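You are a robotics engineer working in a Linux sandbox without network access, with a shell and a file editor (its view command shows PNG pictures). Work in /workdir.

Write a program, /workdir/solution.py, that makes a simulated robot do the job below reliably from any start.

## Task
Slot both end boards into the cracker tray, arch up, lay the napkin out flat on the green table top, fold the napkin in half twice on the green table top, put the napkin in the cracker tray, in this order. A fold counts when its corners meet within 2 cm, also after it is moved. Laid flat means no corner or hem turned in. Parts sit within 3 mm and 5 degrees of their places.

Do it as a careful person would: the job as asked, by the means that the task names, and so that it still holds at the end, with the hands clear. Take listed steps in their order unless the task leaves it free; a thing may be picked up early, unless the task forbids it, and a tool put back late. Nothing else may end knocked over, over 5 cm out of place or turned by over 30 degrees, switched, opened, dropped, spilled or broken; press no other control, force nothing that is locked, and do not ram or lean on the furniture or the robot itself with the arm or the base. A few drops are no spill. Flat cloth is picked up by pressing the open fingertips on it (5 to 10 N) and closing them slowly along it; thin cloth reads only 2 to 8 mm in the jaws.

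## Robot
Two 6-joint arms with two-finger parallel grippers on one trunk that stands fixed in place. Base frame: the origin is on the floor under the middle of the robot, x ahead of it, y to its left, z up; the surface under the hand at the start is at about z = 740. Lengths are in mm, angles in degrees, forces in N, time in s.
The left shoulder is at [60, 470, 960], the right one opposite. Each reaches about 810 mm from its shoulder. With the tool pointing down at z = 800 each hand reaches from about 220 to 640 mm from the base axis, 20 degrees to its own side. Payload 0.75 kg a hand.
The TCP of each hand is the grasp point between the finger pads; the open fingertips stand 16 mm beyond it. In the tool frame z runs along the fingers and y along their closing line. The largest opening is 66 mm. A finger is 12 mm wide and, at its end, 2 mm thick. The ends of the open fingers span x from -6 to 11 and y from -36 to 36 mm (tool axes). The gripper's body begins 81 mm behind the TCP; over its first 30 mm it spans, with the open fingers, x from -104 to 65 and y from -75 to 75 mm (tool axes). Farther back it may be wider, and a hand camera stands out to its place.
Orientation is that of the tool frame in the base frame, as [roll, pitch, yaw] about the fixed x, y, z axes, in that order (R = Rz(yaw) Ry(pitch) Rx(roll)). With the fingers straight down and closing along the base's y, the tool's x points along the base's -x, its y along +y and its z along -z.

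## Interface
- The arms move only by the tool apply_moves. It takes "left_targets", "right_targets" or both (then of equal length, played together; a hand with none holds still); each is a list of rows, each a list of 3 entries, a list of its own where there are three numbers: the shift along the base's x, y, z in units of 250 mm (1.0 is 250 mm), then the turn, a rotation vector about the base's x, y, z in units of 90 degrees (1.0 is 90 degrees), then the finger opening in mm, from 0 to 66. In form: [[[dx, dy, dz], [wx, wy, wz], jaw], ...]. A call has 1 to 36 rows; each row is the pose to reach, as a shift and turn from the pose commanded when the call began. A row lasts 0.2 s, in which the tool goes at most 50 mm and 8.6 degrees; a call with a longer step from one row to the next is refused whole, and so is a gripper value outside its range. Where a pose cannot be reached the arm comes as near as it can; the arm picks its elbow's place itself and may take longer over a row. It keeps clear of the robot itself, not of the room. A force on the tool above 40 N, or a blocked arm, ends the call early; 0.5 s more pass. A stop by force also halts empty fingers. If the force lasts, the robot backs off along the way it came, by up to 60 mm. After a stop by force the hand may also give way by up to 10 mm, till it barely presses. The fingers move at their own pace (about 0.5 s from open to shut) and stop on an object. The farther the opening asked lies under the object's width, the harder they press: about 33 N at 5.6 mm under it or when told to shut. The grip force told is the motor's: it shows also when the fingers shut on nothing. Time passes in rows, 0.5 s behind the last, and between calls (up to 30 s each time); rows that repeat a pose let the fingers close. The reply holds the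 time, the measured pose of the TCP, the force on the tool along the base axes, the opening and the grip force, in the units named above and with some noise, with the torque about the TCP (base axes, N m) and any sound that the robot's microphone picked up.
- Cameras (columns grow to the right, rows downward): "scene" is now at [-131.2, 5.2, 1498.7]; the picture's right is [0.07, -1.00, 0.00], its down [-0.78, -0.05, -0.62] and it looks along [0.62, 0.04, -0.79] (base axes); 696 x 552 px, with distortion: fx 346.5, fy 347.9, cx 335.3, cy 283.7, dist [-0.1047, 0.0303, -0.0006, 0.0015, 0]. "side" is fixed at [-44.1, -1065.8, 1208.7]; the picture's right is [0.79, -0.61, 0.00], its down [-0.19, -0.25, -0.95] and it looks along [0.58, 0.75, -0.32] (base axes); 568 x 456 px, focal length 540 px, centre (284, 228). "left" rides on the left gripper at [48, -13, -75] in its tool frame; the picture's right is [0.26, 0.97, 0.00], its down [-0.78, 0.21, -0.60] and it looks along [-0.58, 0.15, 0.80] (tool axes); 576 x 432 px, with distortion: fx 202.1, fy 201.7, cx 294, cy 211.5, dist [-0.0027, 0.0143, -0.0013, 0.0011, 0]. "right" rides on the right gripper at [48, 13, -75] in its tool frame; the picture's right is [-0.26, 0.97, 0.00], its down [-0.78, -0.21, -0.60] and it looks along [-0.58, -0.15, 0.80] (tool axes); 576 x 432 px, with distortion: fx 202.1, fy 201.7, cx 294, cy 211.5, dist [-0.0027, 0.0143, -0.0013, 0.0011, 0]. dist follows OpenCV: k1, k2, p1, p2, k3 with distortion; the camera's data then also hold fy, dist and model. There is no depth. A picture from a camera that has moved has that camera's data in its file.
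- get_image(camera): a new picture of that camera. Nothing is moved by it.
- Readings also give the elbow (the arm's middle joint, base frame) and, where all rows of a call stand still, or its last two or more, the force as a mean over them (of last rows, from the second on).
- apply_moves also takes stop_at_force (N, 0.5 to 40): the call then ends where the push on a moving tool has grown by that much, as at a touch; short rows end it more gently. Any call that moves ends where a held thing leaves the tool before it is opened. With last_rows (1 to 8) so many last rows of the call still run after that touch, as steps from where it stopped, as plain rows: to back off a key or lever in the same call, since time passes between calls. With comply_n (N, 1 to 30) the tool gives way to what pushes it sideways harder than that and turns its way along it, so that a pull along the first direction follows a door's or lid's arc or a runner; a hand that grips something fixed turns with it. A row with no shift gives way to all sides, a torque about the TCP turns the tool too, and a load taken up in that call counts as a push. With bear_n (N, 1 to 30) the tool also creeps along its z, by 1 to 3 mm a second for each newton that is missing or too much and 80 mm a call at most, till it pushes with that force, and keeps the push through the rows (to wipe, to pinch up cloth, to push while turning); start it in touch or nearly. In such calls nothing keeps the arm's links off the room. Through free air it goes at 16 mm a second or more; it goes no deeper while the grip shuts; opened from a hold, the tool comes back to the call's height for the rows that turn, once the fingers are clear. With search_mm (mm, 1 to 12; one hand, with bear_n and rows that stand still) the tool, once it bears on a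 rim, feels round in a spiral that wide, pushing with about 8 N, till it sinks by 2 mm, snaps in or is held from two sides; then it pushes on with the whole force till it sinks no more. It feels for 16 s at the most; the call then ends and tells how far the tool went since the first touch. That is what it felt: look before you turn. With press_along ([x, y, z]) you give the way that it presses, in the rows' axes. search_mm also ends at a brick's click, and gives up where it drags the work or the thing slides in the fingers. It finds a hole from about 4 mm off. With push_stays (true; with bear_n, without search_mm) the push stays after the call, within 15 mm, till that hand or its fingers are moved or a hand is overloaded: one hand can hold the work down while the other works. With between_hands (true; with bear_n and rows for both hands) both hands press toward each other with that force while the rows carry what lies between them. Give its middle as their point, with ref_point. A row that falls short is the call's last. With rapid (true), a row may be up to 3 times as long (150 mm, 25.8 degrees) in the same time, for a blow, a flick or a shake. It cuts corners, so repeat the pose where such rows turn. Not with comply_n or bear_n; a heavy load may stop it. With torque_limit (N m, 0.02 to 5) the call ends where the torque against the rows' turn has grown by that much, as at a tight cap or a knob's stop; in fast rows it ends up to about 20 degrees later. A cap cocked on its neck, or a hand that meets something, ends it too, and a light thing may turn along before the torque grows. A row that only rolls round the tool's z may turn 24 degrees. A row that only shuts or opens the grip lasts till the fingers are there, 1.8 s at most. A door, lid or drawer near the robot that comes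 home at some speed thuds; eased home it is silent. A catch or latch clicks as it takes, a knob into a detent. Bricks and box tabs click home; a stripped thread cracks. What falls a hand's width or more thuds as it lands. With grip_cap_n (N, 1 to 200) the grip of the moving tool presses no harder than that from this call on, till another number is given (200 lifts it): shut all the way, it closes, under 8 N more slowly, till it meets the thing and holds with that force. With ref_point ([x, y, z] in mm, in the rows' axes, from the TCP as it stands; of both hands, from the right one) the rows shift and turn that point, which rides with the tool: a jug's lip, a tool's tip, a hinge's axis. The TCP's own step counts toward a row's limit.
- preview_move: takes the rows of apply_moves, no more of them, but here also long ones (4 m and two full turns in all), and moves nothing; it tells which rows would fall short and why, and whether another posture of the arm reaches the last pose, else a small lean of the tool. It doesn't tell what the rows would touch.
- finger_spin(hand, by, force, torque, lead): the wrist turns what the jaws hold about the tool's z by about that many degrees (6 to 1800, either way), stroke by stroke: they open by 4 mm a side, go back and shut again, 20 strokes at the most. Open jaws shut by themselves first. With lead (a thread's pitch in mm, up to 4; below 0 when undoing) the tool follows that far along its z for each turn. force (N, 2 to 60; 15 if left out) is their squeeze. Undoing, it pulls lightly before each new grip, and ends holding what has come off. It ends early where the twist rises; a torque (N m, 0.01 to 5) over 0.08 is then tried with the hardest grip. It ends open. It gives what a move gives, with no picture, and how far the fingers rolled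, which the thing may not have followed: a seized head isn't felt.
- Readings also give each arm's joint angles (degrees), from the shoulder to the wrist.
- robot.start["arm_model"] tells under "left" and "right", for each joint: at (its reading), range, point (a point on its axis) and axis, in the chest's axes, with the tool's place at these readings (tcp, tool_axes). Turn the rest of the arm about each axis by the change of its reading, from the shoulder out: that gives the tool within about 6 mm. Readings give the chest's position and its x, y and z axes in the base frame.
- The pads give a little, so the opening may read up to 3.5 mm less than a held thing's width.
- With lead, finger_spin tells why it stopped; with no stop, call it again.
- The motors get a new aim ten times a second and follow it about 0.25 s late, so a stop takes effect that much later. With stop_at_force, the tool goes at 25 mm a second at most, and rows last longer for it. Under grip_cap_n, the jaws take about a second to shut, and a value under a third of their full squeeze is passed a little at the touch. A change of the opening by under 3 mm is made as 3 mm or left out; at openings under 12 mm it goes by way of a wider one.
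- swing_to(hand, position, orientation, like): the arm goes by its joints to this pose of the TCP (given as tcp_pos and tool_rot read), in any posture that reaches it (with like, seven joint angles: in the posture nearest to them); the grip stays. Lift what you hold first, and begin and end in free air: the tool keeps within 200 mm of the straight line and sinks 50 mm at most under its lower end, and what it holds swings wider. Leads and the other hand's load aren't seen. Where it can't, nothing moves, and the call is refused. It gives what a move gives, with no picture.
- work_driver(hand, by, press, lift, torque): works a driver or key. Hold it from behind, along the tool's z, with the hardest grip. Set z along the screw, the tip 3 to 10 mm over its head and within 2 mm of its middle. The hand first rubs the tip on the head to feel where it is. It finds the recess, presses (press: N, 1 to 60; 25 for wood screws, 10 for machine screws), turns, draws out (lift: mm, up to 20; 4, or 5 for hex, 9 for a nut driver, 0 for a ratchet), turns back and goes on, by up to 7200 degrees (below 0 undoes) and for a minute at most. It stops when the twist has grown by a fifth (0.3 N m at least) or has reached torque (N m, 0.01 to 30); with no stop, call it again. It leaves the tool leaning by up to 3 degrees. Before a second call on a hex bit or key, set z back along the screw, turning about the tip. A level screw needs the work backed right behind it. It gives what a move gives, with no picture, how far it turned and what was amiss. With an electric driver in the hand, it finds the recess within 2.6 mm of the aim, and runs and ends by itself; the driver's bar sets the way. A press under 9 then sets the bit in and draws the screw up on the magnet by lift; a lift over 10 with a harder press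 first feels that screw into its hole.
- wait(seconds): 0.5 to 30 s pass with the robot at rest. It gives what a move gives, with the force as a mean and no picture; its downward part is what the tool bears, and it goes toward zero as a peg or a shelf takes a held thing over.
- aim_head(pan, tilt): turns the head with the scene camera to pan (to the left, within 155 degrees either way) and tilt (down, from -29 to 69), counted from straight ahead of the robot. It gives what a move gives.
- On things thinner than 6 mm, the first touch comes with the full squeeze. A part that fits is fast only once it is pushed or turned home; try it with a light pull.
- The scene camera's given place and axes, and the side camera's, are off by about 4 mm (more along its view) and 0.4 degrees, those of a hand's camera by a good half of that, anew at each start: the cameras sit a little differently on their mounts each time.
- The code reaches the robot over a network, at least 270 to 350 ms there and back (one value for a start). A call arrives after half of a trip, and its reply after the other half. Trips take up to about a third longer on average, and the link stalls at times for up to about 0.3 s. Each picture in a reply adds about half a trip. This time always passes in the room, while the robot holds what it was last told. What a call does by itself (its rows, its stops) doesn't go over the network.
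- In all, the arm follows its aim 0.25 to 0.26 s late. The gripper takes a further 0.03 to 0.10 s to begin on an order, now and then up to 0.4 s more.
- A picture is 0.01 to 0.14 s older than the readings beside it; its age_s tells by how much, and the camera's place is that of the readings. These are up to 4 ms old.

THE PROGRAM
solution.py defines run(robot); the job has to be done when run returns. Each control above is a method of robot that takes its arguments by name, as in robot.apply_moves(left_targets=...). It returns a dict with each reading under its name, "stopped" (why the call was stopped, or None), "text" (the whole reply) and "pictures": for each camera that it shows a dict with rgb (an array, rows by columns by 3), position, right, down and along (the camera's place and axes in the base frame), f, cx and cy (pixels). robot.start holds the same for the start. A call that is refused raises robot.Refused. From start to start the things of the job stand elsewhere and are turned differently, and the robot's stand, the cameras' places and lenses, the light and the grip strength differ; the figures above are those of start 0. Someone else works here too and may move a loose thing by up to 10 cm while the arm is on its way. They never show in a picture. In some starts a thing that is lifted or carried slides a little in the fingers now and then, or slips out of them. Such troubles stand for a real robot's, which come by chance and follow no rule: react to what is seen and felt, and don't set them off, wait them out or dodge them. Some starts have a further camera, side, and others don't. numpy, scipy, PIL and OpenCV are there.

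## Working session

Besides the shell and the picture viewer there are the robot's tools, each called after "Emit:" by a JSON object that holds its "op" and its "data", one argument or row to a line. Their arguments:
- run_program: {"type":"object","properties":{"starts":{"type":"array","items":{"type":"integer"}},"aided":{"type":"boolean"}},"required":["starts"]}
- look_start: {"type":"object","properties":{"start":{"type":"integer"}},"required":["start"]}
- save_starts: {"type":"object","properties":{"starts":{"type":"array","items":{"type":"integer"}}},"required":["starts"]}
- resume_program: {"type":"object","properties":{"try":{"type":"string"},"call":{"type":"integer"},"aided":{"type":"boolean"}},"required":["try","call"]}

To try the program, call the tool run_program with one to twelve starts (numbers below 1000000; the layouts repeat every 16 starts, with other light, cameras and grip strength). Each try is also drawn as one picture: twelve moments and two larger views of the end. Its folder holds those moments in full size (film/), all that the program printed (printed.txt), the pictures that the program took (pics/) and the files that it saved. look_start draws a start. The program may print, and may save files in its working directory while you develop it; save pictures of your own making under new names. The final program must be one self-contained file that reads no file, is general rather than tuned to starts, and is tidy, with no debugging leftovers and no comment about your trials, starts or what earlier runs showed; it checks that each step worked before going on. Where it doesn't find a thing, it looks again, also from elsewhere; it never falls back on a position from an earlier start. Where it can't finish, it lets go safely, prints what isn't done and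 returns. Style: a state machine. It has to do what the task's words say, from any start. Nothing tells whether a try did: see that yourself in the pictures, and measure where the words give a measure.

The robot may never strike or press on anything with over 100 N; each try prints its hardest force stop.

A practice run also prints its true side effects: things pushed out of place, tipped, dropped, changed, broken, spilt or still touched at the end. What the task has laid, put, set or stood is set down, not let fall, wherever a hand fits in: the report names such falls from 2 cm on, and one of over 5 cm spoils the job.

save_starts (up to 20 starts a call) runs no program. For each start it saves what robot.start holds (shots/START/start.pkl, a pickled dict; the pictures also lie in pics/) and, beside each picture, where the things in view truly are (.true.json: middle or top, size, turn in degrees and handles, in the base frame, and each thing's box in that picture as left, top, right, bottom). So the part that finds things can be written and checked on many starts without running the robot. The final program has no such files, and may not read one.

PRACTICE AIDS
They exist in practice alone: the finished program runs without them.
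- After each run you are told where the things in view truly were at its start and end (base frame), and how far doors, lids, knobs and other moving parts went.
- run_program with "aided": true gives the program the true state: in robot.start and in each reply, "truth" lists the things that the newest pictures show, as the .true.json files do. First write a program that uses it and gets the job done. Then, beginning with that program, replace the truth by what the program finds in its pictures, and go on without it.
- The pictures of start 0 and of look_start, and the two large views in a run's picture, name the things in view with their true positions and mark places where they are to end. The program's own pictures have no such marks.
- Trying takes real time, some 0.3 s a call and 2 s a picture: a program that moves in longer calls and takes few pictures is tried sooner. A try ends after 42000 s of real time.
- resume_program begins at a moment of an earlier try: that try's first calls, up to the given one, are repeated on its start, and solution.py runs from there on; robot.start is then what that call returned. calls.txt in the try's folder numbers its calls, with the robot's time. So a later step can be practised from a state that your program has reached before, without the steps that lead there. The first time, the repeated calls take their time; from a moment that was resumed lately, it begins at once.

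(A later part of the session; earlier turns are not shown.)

```bash
cd /workdir; cat src/i_hands.py src/j_job.py
```

```text
# ---------------------------------------------------------------- handling cloth

PINCH_FORCE, THINNEST_CLOTH, THICKEST_CLOTH, HEM_DIP = 12.0, 1.0, 16.0, 5.0


def holds_cloth(arm):
    return arm.jaw == 0 and THINNEST_CLOTH < arm.gap <= THICKEST_CLOTH


class Hands:
    """What the fingers do with cloth."""

    def __init__(self, rig):
        self.rig = rig

    def approach(self, poses, jaw):
        self.rig.travel({arm: shifted(T, UP * 45) for arm, T in poses.items()}, jaw=jaw, height=860)
        self.rig.move({arm: shifted(T, UP * (arm.floor + 12)) for arm, T in poses.items()}, speed=120)
        self.rig.move({arm: shifted(T, UP * (arm.floor + 3)) for arm, T in poses.items()}, speed=50)

    def feel_floor(self, arms):
        """Notes the height at which the fingertips read when they bear on the table."""
        for arm in arms:
            edge = apply(arm.pose, box([-1.0, 9.4], [0.0], [TIP]))[:, 2].min() - TABLE_Z - 0.5
            arm.floor = float(np.clip(edge, -7.0, arm.floor + 4.0))

    def bear(self, rows, force):
        """Bears on the table through rows of (pose, opening) for each arm."""
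        return self.rig.play({arm: [(arm.joints(T), jaw) for T, jaw in steps] for arm, steps in rows.items()},
                             bear_n=force, press_along=DOWN)

    @staticmethod
    def righted(arm, angle):
        """The arm's pose, tipped by as much of this angle as a row and the arm's reach allow."""
        poses = (tipped(arm.pose, part * np.clip(angle, -7, 7)) for part in (1.0, 0.7, 0.4))
        return next((T for T in poses if arm.slack(T) > 0), arm.pose)

    def pinch(self, arms, gap, force):
        """Bears on the cloth with both open fingertips alike and shuts them; returns the arms that hold nothing."""
        self.bear({arm: [(arm.pose, gap)] * 3 for arm in arms}, force)
        level = {arm: self.righted(arm, -1.3 * tilt_of(arm.pose)) for arm in arms}
        self.bear({arm: [(T, gap)] * 3 + [(T, 0.0)] for arm, T in level.items()}, force)
        if any(arm.gap > THICKEST_CLOTH for arm in arms):
            self.bear({arm: [(arm.pose, 0.0)] for arm in arms}, force)
        self.feel_floor(arms)
        return [arm for arm in arms if not holds_cloth(arm)]

    def take(self, poses):
        """Pinches the cloth with these poses and lifts it a little; a hand that misses tries once more."""
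        self.approach(poses, PINCH_GAP)
        empty = self.pinch(poses, PINCH_GAP, PINCH_FORCE)
        if empty:
            self.bear({arm: [(arm.pose, PINCH_GAP + 8)] for arm in empty}, 6)
            empty = self.pinch(empty, PINCH_GAP + 8, PINCH_FORCE + 4)
        if empty:
            self.unpinch(poses)
            raise Setback("the fingers did not get hold of the napkin")
        self.follow({arm: [shifted(arm.pose, UP * 30 + (arm.tip - tip_of(T)) * [1, 1, 0])] for arm, T in poses.items()}, speed=80)

    def follow(self, paths, first=0, last=None, **options):
        """Moves along a stretch of planned paths with the cloth in the fingers."""
        reply = self.rig.move({arm: path[first:last] for arm, path in paths.items()}, **options)
        if not all(map(holds_cloth, paths)):
            raise Setback("the napkin slipped from the fingers")
        if reply["stopped"] or any(apart(arm.pose, path[first:last][-1])[0] > 40 for arm, path in paths.items()):
            raise Setback("the hands fell short with the napkin")

    def lay_fold(self, paths, travel):
        """Lifts cloth by its fold line, lets it come to rest, lays it down and lets go."""
        self.follow(paths, 0, -4, speed=130, hold=3)
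        self.follow(paths, -4, None, speed=110)
        self.release(paths, 14 * travel)

    def lay_out(self, paths, travel):
        """Lays down cloth that hangs from near its leading end, and draws that straight with the leading fingertips."""
        self.follow(paths, 0, -6, speed=130, hold=3)
        self.follow(paths, -6, -3, speed=110)
        self.follow(paths, -3, -1, speed=60)
        self.bear({arm: [(arm.pose, 0.0)] * 2 for arm in paths}, 4)
        rows = {}
        for arm, (*_, down, end) in paths.items():
            first = self.righted(arm, -HEM_DIP * np.sign(down[:3, 1] @ travel) - tilt_of(arm.pose))
            end = shifted(end, UP * (tip_of(first) - tip_of(end))[2])
            last = next((T for T in [tipped(end, tilt_of(first) - tilt_of(end))] if arm.slack(T) > 0), end)
            rows[arm] = [(first, 0.0)] + [(blend(first, last, part), DRAW_GAP) for part in (0, 0.25, 0.5, 0.75, 1, 1)]
        self.bear(rows, 4)
        self.rise(paths)

    def stretch(self, moving, holding):
        """Draws one hand away from the other until the cloth between them is taut."""
        pair = Pair({arm: arm.pose for arm in (moving, holding)})
        outward = pair.outward(moving)
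        if pair.span < WHOLE_SPAN - 20:
            self.rig.move({moving: [shifted(moving.pose, outward * step) for step in (-8, 3)]}, speed=50, hold=1)
            self.rig.move({moving: shifted(moving.pose, outward * (WHOLE_SPAN - pair.span))}, speed=25, stop_at_force=5)
        if not (holds_cloth(moving) and holds_cloth(holding)):
            raise Setback("the napkin slipped from the fingers")

    def rise(self, arms, sweep=(0.0, 0.0, 0.0)):
        self.rig.move({arm: [arm.nearest(shifted(arm.pose, np.add(sweep, UP * height))) for height in (6, 70)]
                       for arm in arms}, speed=110)

    def release(self, arms, sweep=(0.0, 0.0, 0.0)):
        """Opens the fingers a little and draws them off the cloth."""
        self.rig.grip(arms, 16.0)
        self.rise(arms, sweep)

    def unpinch(self, arms):
        """Opens the fingers on the table, so that they smooth out what they had drawn up, and lifts them."""
        self.bear({arm: [(arm.pose, 0.0)] * 2 + [(arm.pose, PINCH_GAP)] for arm in arms}, 5)
        self.rise(arms)

    def draw(self, strokes):
        """Sets the fingertips on the cloth and slides it along the table: for each arm a first pose and a shift."""
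        self.approach({arm: first for arm, (first, _) in strokes.items()}, STROKE_GAP)
        self.bear({arm: [(arm.pose, STROKE_GAP)] * 2 for arm in strokes}, 4)
        self.rig.move({arm: shifted(arm.pose, shift) for arm, (_, shift) in strokes.items()},
                      speed=100, hold=1, bear_n=4, press_along=DOWN)
        self.rise(strokes)


# ---------------------------------------------------------------- the job

class Job:
    """The state machine: each state is a method that returns the name of the next."""

    def __init__(self, robot):
        self.rig = Rig(robot)
        self.arms = self.left, self.right = self.rig.left, self.rig.right
        self.joiner, self.hands = Joiner(self.rig, self.right), Hands(self.rig)
        self.tray, self.seated, self.racked = None, [], [-1, 1]
        self.table, self.cloth, self.home, self.goal = None, None, None, None
        self.leading, self.pulled, self.open_sides = np.zeros(3), [], []
        self.slot, self.rack_moved, self.setbacks = None, pose(), {}

    def run(self):
        state = "orient"
        while state != "done":
            try:
                state = getattr(self, state)()
            except Setback as setback:
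                print(f"{state}: {setback}")
                self.setbacks[state] = self.setbacks.get(state, 0) + 1
                if self.setbacks[state] > 4:
                    break

    def park(self, *arms):
        """Takes the hands up and aside, out of the scene camera's view of the table."""
        goals = {arm: tool_pose([270, 480 if arm is self.left else -520, 1080], 180) for arm in arms}
        goals = {arm: T for arm, T in goals.items() if apart(arm.pose, T)[0] > 30}
        if goals:
            self.rig.travel(goals)

    def survey(self):
        """A picture of the table, with the tray's place brought up to date."""
        shot = self.rig.look()
        if self.tray is not None:
            tray = tray_bodies(self.tray[0].frame.world, self.seated)
            if best_fit([shot], [tray], outline=(5, 3), edge=(2, 1.5))[1] > 0.55:
                self.tray = tray
                return shot
        T = find_tray(shot, self.seated)
        if T is None:
            raise Setback("the tray is not to be seen")
        self.tray = tray_bodies(T, self.seated)
        return shot

    def orient(self):
        """Finds the tray, and calibrates both arms and all cameras on it."""
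        rig, left, right = self.rig, self.left, self.right
        self.park(left, right)
        rig.call("aim_head", pan=0.0, tilt=52.0)
        self.survey()
        tray = self.tray[0].frame.world
        middle, views = tray[:3, 3] + UP * 20, []
        for group in ([(right, middle + [-80, -40, 350], 180, 8), (left, [380, 330, 1000], 90, 52)],
                      [(right, middle + [-60, 230, 260], 90, 48)],
                      [(right, middle + [40, -120, 280], 90, 0), (left, [450, 150, 1000], 45, 50)],
                      [(right, middle + [-100, -200, 300], 230, 45), (left, [330, 20, 1000], 100, 45)]):
            rig.travel({arm: arm.nearest(viewing_pose(middle, np.array(eye), yaw, slant)) for arm, eye, yaw, slant in group})
            for arm, *_ in group:
                shot = rig.look(arm, 15, 5)
                mount = measure_mount(shot, arm)
                if fit([shot], [Body(TRAY, Frame(tray))], outline=(40, 30, 20, 10, 5)).min() > 0.5:
                    views.append((arm, arm.q.copy(), shot, mount))
        self.park(left, right)
        self.tray = tray_bodies(calibrate(rig, rig.look(), views, tray), ())
        return "fetch_board"

    def fetch_board(self):
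        """Takes the nearest board out of the rack."""
        self.park(self.right)
        shot = self.survey()
        rack = find_rack(shot, self.racked, self.tray)
        if rack is None:
            raise Setback("the rack is not to be seen")
        self.slot = self.free_slots(rack[0].frame.world)[0]
        rack = self.joiner.take(rack, *plan_fetch(self.right, rack, self.tray, self.slot), self.tray)
        table = Table(shot, self.tray[0].frame.world)
        move, T = plan_pull(self.right, rack, self.joiner.grip, self.tray, table, self.rack_moved)
        if not np.allclose(move, pose()):
            self.joiner.pull(T)
            self.rack_moved = self.rack_moved @ move
        self.racked = self.racked[1:]
        self.joiner.lift()
        return "seat_board"

    def free_slots(self, rack):
        """The empty slots, the one farther from the rack first."""
        tray = self.tray[0].frame.world
        return sorted({-1, 1} - set(self.seated), key=lambda side: -apart(tray @ slot_pose(side), rack)[0])

    def seat_board(self):
        """Slots the board in the hand into the tray."""
        if self.setbacks.get("seat_board"):
            self.survey()
        ways = ways_to_seat(self.right, self.right.pose, self.joiner.grip, self.tray, self.slot)
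        if not ways:
            raise Setback("the slot is out of reach")
        tray = self.joiner.seat(self.tray, ways[0][1], self.seated)
        self.seated.append(self.slot)
        self.tray = tray_bodies(tray[0].frame.world, self.seated)
        return "fetch_board" if self.racked else "spread"

    def view_napkin(self):
        self.park(*self.arms)
        self.table = Table(self.survey(), self.tray[0].frame.world)
        if self.table.cloth is None:
            raise Setback("the napkin is not to be seen")
        self.cloth = Cloth(self.table)
        return self.table, self.cloth

    def spread(self):
        """Looks at the napkin and decides how to get it flat."""
        table, cloth = self.view_napkin()
        self.home, self.open_sides = free_middle(table), []
        if cloth.flaws(table.near) < 1 + 0.15 * len(self.pulled):
            return "fold"
        if cloth.nearly_open and len(self.pulled) < 3:
            return "smooth"
        self.goal = self.home
        return "drag" if np.linalg.norm(cloth.middle - self.home) > 130 else "hang"

    def drag(self):
        """Slides the napkin over the table by its foremost part, which also loosens a heap."""
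        strokes = plan_drag(self.table, self.cloth, self.arms, self.goal)
        if strokes is None:
            raise Setback("the napkin is out of reach")
        self.hands.draw(strokes)
        self.leading = np.zeros(3)
        return "spread"

    def hang(self):
        """Lifts the napkin by the ends of its most hem-like edge, stretches it and lays it out."""
        margin = CORNER_INSET + 5 * self.setbacks.get("hang", 0) % 15
        plan = plan_hang(self.table, self.cloth, self.arms, self.home, self.leading, margin)
        if plan is None:
            self.goal = self.home + [0, 220, 0]
            return "drag"
        poses, way = plan
        self.hands.take(poses)
        paths = plan_lift(self.table, self.pair(), self.home)
        if paths is None:
            raise Setback("the napkin cannot be lifted")
        self.hands.follow(paths, speed=130, hold=2)
        self.hands.stretch(self.left, self.right)
        lay, paths = plan_opening(self.table, self.pair(), self.home, way)
        self.hands.lay_out(paths, lay.travel)
        self.leading, self.pulled = lay.travel, []
        return "spread"

    def smooth(self):
        """Pulls the hem straight that needs it most, with the fingertips on its two corners."""
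        plan = plan_smoothing(self.table, self.cloth, self.arms, self.pulled)
        if plan is None:
            return "hang"
        self.hands.draw(plan[0])
        self.pulled.append(plan[1])
        return "spread"

    def set_down(self):
        """Lays what the hands still hold of the napkin on the free middle of the table."""
        holding = [arm for arm in self.arms if holds_cloth(arm)]
        if holding and max(arm.tip[2] for arm in holding) > TABLE_Z + 70:
            self.park(*(arm for arm in self.arms if arm not in holding))
            middle, paths = np.mean([arm.tip for arm in holding], axis=0), None
            for reach in (1.0, 0.5, 0.0):
                first, last = self.home + [90 * reach, 0, middle[2] - TABLE_Z], self.home + [-110 * reach, 0, 10]
                paths = paths or self.table.carry({arm: arm.pose for arm in holding}, [
                    {arm: (arm.tip + first + part * (last - first) - middle, tool_yaw(arm.pose)) for arm in holding}
                    for part in (0.0, 0.5, 1.0)])
            self.rig.move(paths or {arm: arm.nearest(shifted(arm.pose, UP * (TABLE_Z + 70 - middle[2]))) for arm in holding},
                          speed=110)
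        low = [arm for arm in self.arms if arm in holding or arm.tip[2] < TABLE_Z + 30]
        if low:
            self.hands.release(low)
        return "spread"

    def pair(self):
        return Pair({arm: arm.pose for arm in self.arms})

    def fold(self):
        """Pinches the napkin's middle line at both ends, lifts it and lays the doubled cloth down."""
        open_side = self.open_sides[0] if self.open_sides else None
        poses, lay, paths = plan_fold(self.table, self.arms, self.cloth.corners, open_side)
        self.hands.take(poses)
        self.hands.lay_fold(paths, lay.travel)
        self.open_sides = [rot_z(lay.line - Pair(poses).line) @ side for side in self.open_sides] + [-lay.travel]
        return "check_fold"

    def check_fold(self):
        self.view_napkin()
        return "fold" if len(self.open_sides) < 2 else "stow"

    def stow(self):
        """Carries the folded napkin by the corner where its four corners lie, and lays it in the tray."""
        cloth = self.cloth
        k = np.argmax(cloth.corners @ sum(self.open_sides))
        T, lay, paths = plan_stowing(self.table, self.right, cloth.corners[k],
                                     unit(cloth.corners[k - 2] - cloth.corners[k]), self.tray[0].frame.world)
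        self.hands.take({self.right: T})
        self.hands.lay_out(paths, lay.travel)
        return "inspect"

    def inspect(self):
        self.park(*self.arms)
        self.survey()
        return "done"


def run(robot):
    Job(robot).run()
```

View /workdir/runs/039_start0/film.png

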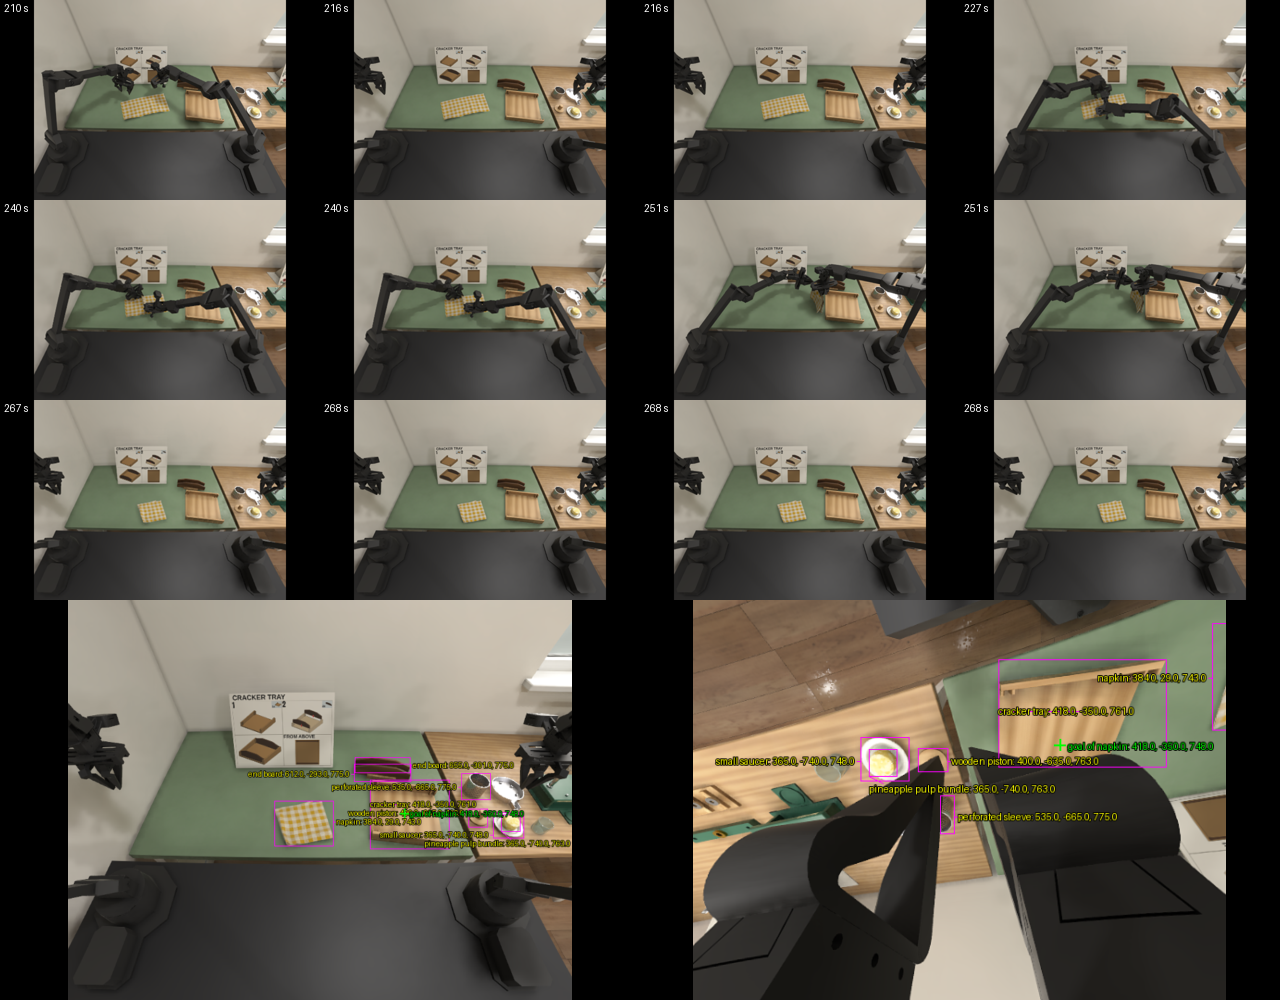

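```bash
cd /workdir; cat runs/039_start0/dev.txt | cut -c1-260 | tail -30; ls runs/039_start0/pics | head -50; cat dev/hc.py dev/mv.py
```

```text
[1 t216 r3] VIEW (460,271,1) (553,-64,1) (555,-66,6) (466,269,1) top 14 open 0.50 d [  6   6 344 347 348 350]
[1 t216 r3]    cloth [[398, -102], [565, -62], [472, 276], [314, 224]] len [172. 350. 166. 336.] blunt [1. 6. 7. 1.] rag [ 1.  5. 10.  9.] area 0.50 skew 5 flaws 21.8
[1 t216 r5] lay end [380.  98.] line 15 travel [-0.3  1. ] run 250
[14 t245 r282] follow l tip [514. 101. 754.] F [-7.  6.  1.] gap 3.0 fl 2.7 r tip [391.  68. 767.] F [-3. -8.  2.] gap 2.9 fl 3.1 (476,243,1) (548,-53,1) (550,-50,6) (485,236,2) top 41 open 0.43 d [  6  11 293 296 302 305]
[15 t251 r342] follow l tip [ 508. -125.  910.] F [-9.  7.  2.] gap 3.0 fl 2.7 r tip [ 389. -158.  907.] F [-4. -3. -0.] gap 2.9 fl 3.1 (509,-124,13) (513,-134,16) (517,-139,18) (521,-118,33) top 187 open 0.08 d [ 7 11 18 24 25 26]
[17 t257 r405] follow l tip [441. 109. 752.] F [ 6. -5.  0.] gap 3.0 fl 2.7 r tip [324.  82. 753.] F [-1. -8.  4.] gap 2.9 fl 3.1 (479,-38,1) (480,-39,2) (481,-43,5) (485,-2,1) top 30 open 0.24 d [ 2  5  7 36 37 41]
[19 t261 r441] released (479,-39,1) (480,-41,2) (481,-42,5) (486,-4,1) top 25 open 0.26 d [ 2  3  5 36 37 39]
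[21 t267 r455] VIEW (479,-39,1) (480,-41,2) (481,-42,5) (486,-4,1) top 25 open 0.26 d [ 2  3  5 36 37 39]
[21 t267 r455]    cloth [[322, -77], [491, -38], [447, 141], [289, 83]] len [173. 185. 169. 163.] blunt [4. 6. 3. 4.] rag [ 2.  5.  2. 11.] area 0.26 skew 16 flaws 24.8
103_scene.json
103_scene.png
113_left.json
113_left.png
117_left.json
117_left.png
120_scene.json
120_scene.png
126_scene.json
126_scene.png
# hand-camera crops of a run: hc.py run_dir hand [n per row]
import cv2,numpy as np,glob,sys
fs=sorted(glob.glob('/workdir/runs/%s/pics/*_%s.png'%(sys.argv[1],sys.argv[2])))[1:]
n=int(sys.argv[3]) if len(sys.argv)>3 else 4
ims=[cv2.resize(cv2.imread(f)[60:290,150:440],None,fx=1.45,fy=1.45,interpolation=cv2.INTER_CUBIC) for f in fs]
ims+=[ims[0]*0]*(-len(ims)%n)
cv2.imwrite('/workdir/v/a.png',np.vstack([np.hstack(ims[k:k+n]) for k in range(0,len(ims),n)])); print(len(fs))
# montage of the scene pictures taken while the napkin is handled: mv.py run starts [first call] [last call]
from v import *
def tiles(d,first=0,last=9999,W=int(os.environ.get("W",206))):
    L=load_log(d); txt=open(d+'/dev.txt').read().split('\n'); out=[]
    states=sorted((int(re.search(r'state_(\d+)',f)[1]),f) for f in glob.glob(d+'/state_*.pkl'))
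    views=[int(l[1:l.index(' ')]) for l in txt if '] VIEW' in l]
    for k,e in enumerate(L):
        if e[0]!='get_image' or e[1]['camera']!='scene' or not views or k<max(views[0],first) or k>last or (k not in views and os.environ.get('NOAIR')): continue
        st=[f for n,f in states if n<=k][-1]
        g,sh=shot_at(L,k,st); ch=Chart((170,690),(-260,400),660/W)
        if k in views:
            im=sh.sample(sh.rgb,ch.pixels(sh,741))[:,:,::-1].astype(np.uint8).copy(); P=lambda p:tuple(int(v) for v in ch.cells(p)[::-1].round())
            nxt=min([v for v in views if v>k]+[9999])
            for l in txt:
                m=re.match(r'\[(\d+) .*\] take (.*)',l)
                if m and k<=int(m[1])<nxt:
                    for h,x,y,yaw in re.findall(r'([lr]) \[\s*(-?\d+)\.\s+(-?\d+)\.\] yaw (-?\d+)',m[2]):
                        p=np.array([float(x),float(y),740]); v=heading(float(yaw)+90)*23; cv2.line(im,P(p-v),P(p+v),(255,0,0) if h=='l' else (255,0,255),2)
            n=[t for t in e[2].get('truth') or [] if t['name']=='napkin']
            im=im[::-1,::-1].copy(); H,Wd=im.shape[:2]
            for j,c in enumerate(n[0]['own_corners'] if n else []):
                a,b=P(sh.on_level(sh.pixels(np.array([c])),741)[0]); cv2.putText(im,str(j),(Wd-1-a-4,H-1-b+4),0,.4,(0,0,255) if c[2]<741.5 else (255,0,0),1,cv2.LINE_AA)
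            lab='%s@%d %.2f'%(d.split('start')[1],k,n[0]['lies_open'] if n else 0)
        else: im=cv2.resize(sh.rgb[70:400,130:520,::-1].astype(np.uint8),(ch.x.shape[1],ch.x.shape[0]),interpolation=cv2.INTER_AREA); lab='@%d'%k
        im=np.clip(im*(135/sh.table_rgb[1]),0,255).astype(np.uint8); cv2.putText(im,lab,(2,11),0,.42,(0,0,0),1,cv2.LINE_AA); out.append(im)
    return out
if __name__=='__main__':
    rows=[tiles('/workdir/runs/%s_start%s'%(sys.argv[1],s),*map(int,sys.argv[3:5])) for s in sys.argv[2].split(',')]
    n=min(max(map(len,rows)),int(os.environ.get("N",9))); ims=[]
    for r in rows: ims+=r+[r[0]*0]*(-len(r)%n)
    cv2.imwrite('/workdir/v/a.png',grid(ims,n))
```

```bash
cd /workdir
for s in 0:75 4:76 5:99 11:113 13:136; do d=runs/026_start${s%:*}; n=${s#*:}; grep -h "^\[$n .*\(VIEW\|cloth\)" $d/dev.txt | cut -c1-170; done; cat dev/e19.py dev/e20.py dev/e21.py dev/e22.py | cut -c1-220; cat dev/harness.py dev/dry.py dev/dummy.py build.sh
```

```text
def experiment(R):
    J=Job(R); restorejob(J,'/workdir/runs/026_start0/state_75.pkl'); k=ticket('e19'); J.view_napkin()
    v=[(66,4,1),(66,4,14),(66,12,14),(56,4,14)][k%4]
    poses, lay, paths = plan_fold(J.table, J.arms, J.cloth.corners, J.open_sides[0])
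    print(v,take2(J.hands,poses,*v))
    J.hands.follow(paths, 0, -4, speed=130, hold=3); print('air',naps()[:75],[a.gap for a in poses]); J.rig.look()
    J.hands.follow(paths, -4, None, speed=110); J.hands.release(paths, 14 * lay.travel)
    J.view_napkin(); print('end',six(),naps()[:95]); keepjob(J)
def experiment(R):
    J=Job(R); restorejob(J,'/workdir/runs/026_start0/state_75.pkl'); k=ticket('e20'); J.view_napkin(); H=J.hands; arm=J.left
    def place(part,inset):
        C=truec(); a,b=(C[0]+C[3])/2,(C[1]+C[2])/2; u=unit((a-b)*[1,1,0]); out=np.cross(u,UP); return b+(a-b)*part-inset*out,u,out
    def show(tag): print(tag,hems()[::2],'gap',arm.gap,'z %.1f'%(arm.tip[2]-740),'F %.0f'%arm.force[2]); J.rig.look(arm)
    p,u,out=place(0.5,16)
    T=min((o for o in J.table.stances(arm,p,bearing(u)) if o[1][:3,0]@out>0),key=lambda o:o[0])[1]
    H.approach({arm:T},66); H.bear({arm:[(arm.pose,66)]*3},4); show('bear')
    L=H.righted(arm,-1.3*tilt_of(arm.pose))
    H.bear({arm:[(L,66)]*3+[(L,40)]},4); show('40')
    H.bear({arm:[(arm.pose,20)]},4); show('20')
    H.bear({arm:[(arm.pose,0)]},4); show('0')
    P=arm.pose
    J.rig.move({arm:shifted(P,UP*4)},jaw=18,speed=50,hold=1); show('reopen')
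    J.rig.grip([arm],0); show('reshut')
    J.rig.move({arm:shifted(P,UP*40)},speed=80,hold=1); show('40 up')
    J.rig.move({arm:shifted(P,UP*110)},speed=80,hold=1); show('110 up')
def experiment(R):
    J=Job(R); restorejob(J,'/workdir/runs/026_start0/state_75.pkl'); k=ticket('e21'); J.view_napkin(); H=J.hands
    v=[dict(),dict(rise=7)][k%2]
    poses, lay, paths = plan_fold(J.table, J.arms, J.cloth.corners, J.open_sides[0])
    print(v,take3(H,poses,**v))
    H.follow(paths, 0, -4, speed=130, hold=3); print('air',naps()[:62],[a.gap for a in poses]); J.rig.look()
    H.follow(paths, -4, None, speed=110); J.rig.grip(poses,16.0); H.rise([J.left],14*lay.travel); J.park(J.left); J.rig.look(); J.rig.look(J.right)
    print('end',six(),naps()[:80]); keepjob(J)
    J.rig.grip([J.right],0); print('regrip',J.right.gap)
    hang_stow(J,unit((truec().mean(axis=0)-J.right.tip)*[1,1,0]))
def experiment(R):
    J=Job(R); restorejob(J,'/workdir/runs/026_start0/state_75.pkl'); k=ticket('e22'); J.view_napkin(); H=J.hands; arm=J.left
    lean,gap,sweep=[(38,30,50),(4,46,0),(15,40,40)][k%3]
    c=J.cloth.corners; K,E=c[2],c[3]; inward=unit(c[1]-c[2]); p=K+unit(E-K)*45
    def show(tag): print(tag,rel(),'gap',arm.gap,'tip',arm.tip.round(),'F',arm.force.round()); J.rig.look(arm)
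    T=wedge_pose(arm,p-inward*(14 if sweep else 6),inward,lean,gap)
    H.approach({arm:T},gap); H.bear({arm:[(arm.pose,gap)]*3},5); show('bear %s'%((lean,gap,sweep),))
    if sweep:
        for n in range(2):
            J.rig.move({arm:shifted(arm.pose,inward*sweep/2)},speed=40,hold=1,bear_n=5,press_along=DOWN); show('swept')
    H.bear({arm:[(arm.pose,0)]},5); show('shut')
    P=arm.pose
    J.rig.move({arm:shifted(P,UP*30)},speed=80,hold=1); show('30 up')
    J.rig.move({arm:shifted(P,UP*100+inward*20)},speed=80,hold=1); show('100 up')


# ================= dev harness (not part of the final program)
import pickle, time, traceback, os, sys
np.set_printoptions(precision=1, suppress=True, linewidth=200)
def _strip(r):
    r = dict(r)
    if r.get("pictures"): r["pictures"] = {k: {a: b for a, b in p.items() if a != "rgb"} for k, p in r["pictures"].items()}
    return r
class Recorder:
    def __init__(s, robot):
        s._r, s.start, s.Refused = robot, robot.start, robot.Refused
        s.log = [("start", {}, _strip(robot.start), 0)]; s.truth = robot.start.get("truth"); s.t0 = time.time(); s.time = robot.start.get("time", 0)
        s.out = open("dev.txt", "w")
    def __getattr__(s, name):
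        def f(**k):
            t = time.time()
            try: r = getattr(s._r, name)(**k)
            except s.Refused as e:
                s.log.append((name, k, {"refused": str(e)}, time.time() - t)); s.note("REFUSED", name, str(e)[:300]); raise
            s.log.append((name, k, _strip(r), time.time() - t))
            if r.get("truth"): s.truth = r["truth"]
            s.time = r.get("time", s.time)
            if r.get("stopped"): s.note("  stopped:", str(r["stopped"])[:200])
            for l in r.get("text", "").split("\n"):
                if "reach" in l or "sound" in l or "heard" in l: s.note("  text:", l[:200])
            return r
        return f
    def thing(s, name): return [t for t in s.truth or [] if t["name"] == name and "centre" in t]
    def note(s, *a):
        print("[%d t%.0f r%.0f]" % (len(s.log) - 1, s.time, time.time() - s.t0), *a, file=s.out); s.out.flush()
    def save(s): pickle.dump(s.log, open("log.pkl", "wb"))
R = None
def note(*a): R.note(*a)
def keep(rig, extra=None):
    pickle.dump(dict(head=rig.head_error, extra=extra, arms={a.name: (a.offsets, a.mount, a.side, a.jaw) for a in (rig.left, rig.right)}), open("state_%d.pkl" % (len(R.log) - 1), "wb"))
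    R.note("kept state")
def restore(rig, path):
    d = pickle.load(open(path, "rb")); rig.head_error = d["head"]; rig.head_doubt=(1.0,0.12)
    for a in (rig.left, rig.right): a.offsets, a.mount, a.side, a.jaw = d["arms"][a.name]
    return d["extra"]
def run(robot):
    global R
    R = Recorder(robot)
    try: experiment(R)
    except Exception:
        R.note(traceback.format_exc()); print(traceback.format_exc()[-150:])
    finally:
        R.save(); print("calls", len(R.log) - 1, "sim %.0f real %.0f" % (R.time, time.time() - R.t0))
# dry run of the built solution.py on a dummy robot: dry.py picture...
from dummy import *
os.makedirs('/tmp/dry',exist_ok=True); os.chdir('/tmp/dry')
st=pickle.load(open('/workdir/shots/9/start.pkl','rb'))
for f in sys.argv[1:] or ['008_start9/pics/068']:
    G={}; exec(compile(open('/workdir/solution.py').read(),'solution.py','exec'),G)
    G['Job'].orient=lambda J:(J.survey(),'spread')[1]
    G['run'](Dummy(st,picture('/workdir/runs/'+f+'_scene.png')))
    t=open('dev.txt').read(); print(len(t.split('\n')),'lines;',[l[:150] for l in t.split('\n') if 'HOOK' in l or 'SETBACK' in l or 'Error' in l][:4])
from v import *
import time
class Dummy:
    """follows commands exactly (with the sag model undone roughly); shows one picture"""
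    class Refused(Exception): pass
    def __init__(s,start,pic):
        s.pic=pic; s.T={h:rd(start,h) for h in('left','right')}; s.gap={'left':66,'right':66}; s.t=0; s.start=s.reply(); s.rows=0
        s.C={h:forward(h,command_for(joints_for(h,T),np.zeros(6))) for h,T in s.T.items()}
    def reply(s):
        r={'stopped':None,'text':'','time':s.t}
        for h,T in s.T.items():
            q=joints_for(h,T); r[h+'_tcp_pos']=T[:3,3]; r[h+'_tool_rot']=Rotation.from_matrix(T[:3,:3]).as_euler('xyz',degrees=True)
            r[h+'_finger_gap']=s.gap[h]; r[h+'_force']=[0,0,0]; r[h+'_joint angles']=np.insert(q*([-1,1,1,-1,1,-1] if h=='left' else 1),2,0)
        return r
    def get_image(s,camera): return {'pictures':{camera:s.pic}}
    def apply_moves(s,**k):
        for h in s.T:
            rows=k.get(h+'_targets')
            if not rows: continue
            P=np.array([[0,0,0]]+[r[0] for r in rows])*250; assert len(rows)<=36 and np.linalg.norm(np.diff(P,axis=0),axis=1).max()<=50.01,('step',np.linalg.norm(np.diff(P,axis=0),axis=1).round(),s.reply()[h+'_joint angles'].round(),s.T[h][:3,3].round())
            q=joints_for(h,s.T[h]); C0=s.C[h]; n=len(rows)
            for d,w,j in rows:
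                C=pose(C0[:3,3]+np.array(d)*250,turn(np.array(w)*90)@C0[:3,:3]); c=joints_for(h,C)
                if c is None: r=s.reply(); r['stopped']='short'; return r
                assert apart(C,s.C[h])[1]<8.61,'turn'
                for _ in range(3): q=q+np.clip(0,c-command_for(q,np.ones(6)),c-command_for(q,-np.ones(6)))
                s.C[h]=C; s.T[h]=forward(h,q); s.gap[h]=max(j,2)
        s.t+=n*.2+.8
        return s.reply()
def picture(f):
    p=json.load(open(f[:-4]+'.json')); p['rgb']=cv2.imread(f)[:,:,::-1].copy(); return p
#!/bin/bash
# build.sh            -> final program;  build.sh dev/x.py ... -> with harness and experiment
cd /workdir
if [ $# -eq 0 ]; then cat src/[a-z]_*.py > solution.py; else cat src/[a-z]_*.py dev/harness.py "$@" > solution.py; fi
python3 -m py_compile solution.py && rm -rf __pycache__; wc -l solution.py
```

```bash
cd /workdir; for s in 0:75 4:76 5:99 11:113 13:136; do d=runs/026_start${s%:*}; n=${s#*:}; echo $s; grep -n "VIEW\|   cloth\|=====" $d/dev.txt | grep -A2 "check_fold" | head -3 | cut -c1-170; done; cat runs/033_start0/printed.txt runs/034_start0/printed.txt runs/032_start0/printed.txt runs/03[01]_start0/printed.txt runs/02[89]_start0/printed.txt| cut -c1-220
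```

```text
0:75
62:[69 t196 r1477] ===== check_fold
63:[71 t202 r1494] VIEW (460,271,1) (553,-64,1) (555,-66,6) (466,269,1) top 14 open 0.50 d [  6   6 344 347 348 350]
64:[71 t202 r1494]    cloth [[398, -102], [565, -62], [471, 276], [314, 224]] len [172. 350. 166. 336.] blunt [1. 6. 7. 1.] rag [ 1.  5. 10.  9.] area 0.50 skew 5 flaws 2
4:76
65:[70 t191 r1387] ===== check_fold
66:[72 t196 r1407] VIEW (419,282,1) (510,-52,1) (507,-55,8) (426,276,1) top 15 open 0.51 d [  8   9 339 341 346 348]
67:[72 t196 r1407]    cloth [[353, -96], [522, -59], [433, 281], [273, 236]] len [173. 352. 167. 342.] blunt [ 2.  6. 10.  4.] rag [2. 4. 6. 6.] area 0.51 skew -0 flaws 2
5:99
82:[93 t251 r1585] ===== check_fold
83:[95 t257 r1602] VIEW (442,260,1) (529,-76,1) (534,-72,1) (448,257,2) top 16 open 0.51 d [  6   7 340 343 345 347]
84:[95 t257 r1602]    cloth [[380, -114], [544, -75], [451, 261], [292, 212]] len [168. 349. 166. 337.] blunt [3. 7. 6. 5.] rag [3. 4. 3. 6.] area 0.50 skew -1 flaws 21.7
11:113
112:[107 t302 r1964] ===== check_fold
113:[109 t308 r1979] VIEW (454,266,1) (546,-64,1) (547,-66,1) (461,267,1) top 13 open 0.50 d [  2   7 342 343 344 345]
114:[109 t308 r1979]    cloth [[384, -104], [554, -66], [460, 270], [301, 225]] len [174. 349. 166. 339.] blunt [ 0. 12.  7.  3.] rag [2. 9. 9. 6.] area 0.50 skew -3 flaw
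13:136
127:[130 t356 r2442] ===== check_fold
128:[132 t362 r2456] VIEW (436,282,2) (435,279,1) (563,-40,1) (561,-40,2) top 12 open 0.51 d [  2   3 343 344 345 346]
129:[132 t362 r2456]    cloth [[403, -103], [566, -46], [444, 277], [289, 215]] len [172. 346. 167. 338.] blunt [2. 8. 8. 1.] rag [1. 5. 6. 4.] area 0.50 skew 2 flaws 21.
{} mid [308, 298, 9, 6] shut [307, 291, 14, 8] [10.1, 4.2] again [313, 295, 16, 7] [10.1, 4.0] again [312, 294, 16, 7] [10.3, 4.0]
air (341,-53,1) (418,-165,1) (512,-118,35) (503,-111,32) top 183 o [1.7, 1.9]
end [150, 20, 146, 223, 161, 220] (331,21,1) (297,-125,2) (489,-12,2) (476,3,1) top 42 open 0.27 d [ 20 146 150 16
regrip 1.9
hang [73, 35, 108, 112, 114, 128] (281,5,91) (337,-40,79) (380,58,111) (354,80,119) top 320 open 1.9
tray [50, 29, 99, 133, 120, 121] (360,-407,10) (385,-450,14) (460,-340,9) (431,-338,11) top 73 open 0.25 d [ 29  50  9
calls 30 sim 294 real 709
{'rise': 7} mid [306, 302, 8, 5] shut [305, 295, 13, 5] [10.8, 10.8] again [307, 296, 14, 5] [10.4, 10.6] again [308, 296, 16, 5] [10.8, 10.6]
air (338,-64,1) (380,-181,1) (522,-137,12) (516,-133,26) top 182 o [11.0, 10.6]
end [136, 18, 154, 214, 169, 209] (332,-2,1) (318,-137,1) (500,-24,4) (486,-13,1) top 37 open 0.33 d [ 18 136 154 
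regrip 1.7
hang [26, 49, 125, 59, 81, 103] (312,-16,82) (338,-15,77) (387,15,89) (425,22,119) top 315 ope 1.7
tray [13, 54, 171, 153, 148, 176] (367,-491,2) (361,-492,13) (492,-414,20) (480,-363,9) top 52 open 0.28 d [ 13  54 148
calls 31 sim 290 real 725
bear [347, 345] gap 65.5 z 4.0 F 7
40 [318, 316] gap 37.8 z 4.0 F 5
20 [297, 289] gap 18.8 z 4.1 F 6
0 [298, 281] gap 3.2 z 4.2 F 7
reopen [311, 296] gap 18.2 z 5.7 F -3
reshut [305, 276] gap 2.9 z 6.8 F 0
40 up [289, 258] gap 2.9 z 39.2 F -3
110 up [151, 120] gap 2.9 z 113.3 F -3
calls 20 sim 249 real 211
(66, 4, 14) pinch [304, 297, 10, 5] [11.2, 11.6]
air (318,-53,1) (398,-189,1) (526,-137,17) (518,-124,30) top 184 open 0.16 d [  [11.0, 11.4]
end [147, 43, 151, 246, 191, 224] (311,6,1) (283,-138,1) (500,-23,4) (462,-3,1) top 41 open 0.34 d [ 43 147 151 191 224 246]
calls 14 sim 263 real 380
(66, 12, 14) pinch [303, 276, 15, 20] [6.8, 12.0]
air (516,-142,17) (532,-149,26) (552,-142,41) (525,-141,35) top 194 open 0.08 d [3.2, 11.4]
end [16, 20, 35, 26, 38, 29] (476,-30,1) (491,-26,1) (505,-5,5) (487,3,1) top 27 open 0.28 d [16 20 26 29 35 38]
calls 14 sim 266 real 460
ticket 1 06:42:35
gap 66 F 25 rows 1 dip 0: hems [348, 3, 347, 6] -> [298, 39, 262, 10] -> [289, 36, 250, 13] gap 3.4/3.0
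gap 66 F 7 rows 14 dip 0: hems [337, 28, 306, 19] -> [299, 38, 255, 26] -> [277, 37, 229, 28] gap 3.4/3.2
calls 22 sim 279 real 341
(66, 4, 1) pinch [303, 295, 11, 5] [11.0, 2.5]
air (387,-67,1) (398,-107,1) (511,-133,17) (504,-119,30) top 193 open 0.14 d [  [10.8, 2.5]
end [40, 20, 94, 126, 96, 128] (396,-61,1) (380,-97,8) (487,-31,4) (477,-14,1) top 32 open 0.30 d [ 20  40  94  96 126 128]
calls 14 sim 255 real 211
```

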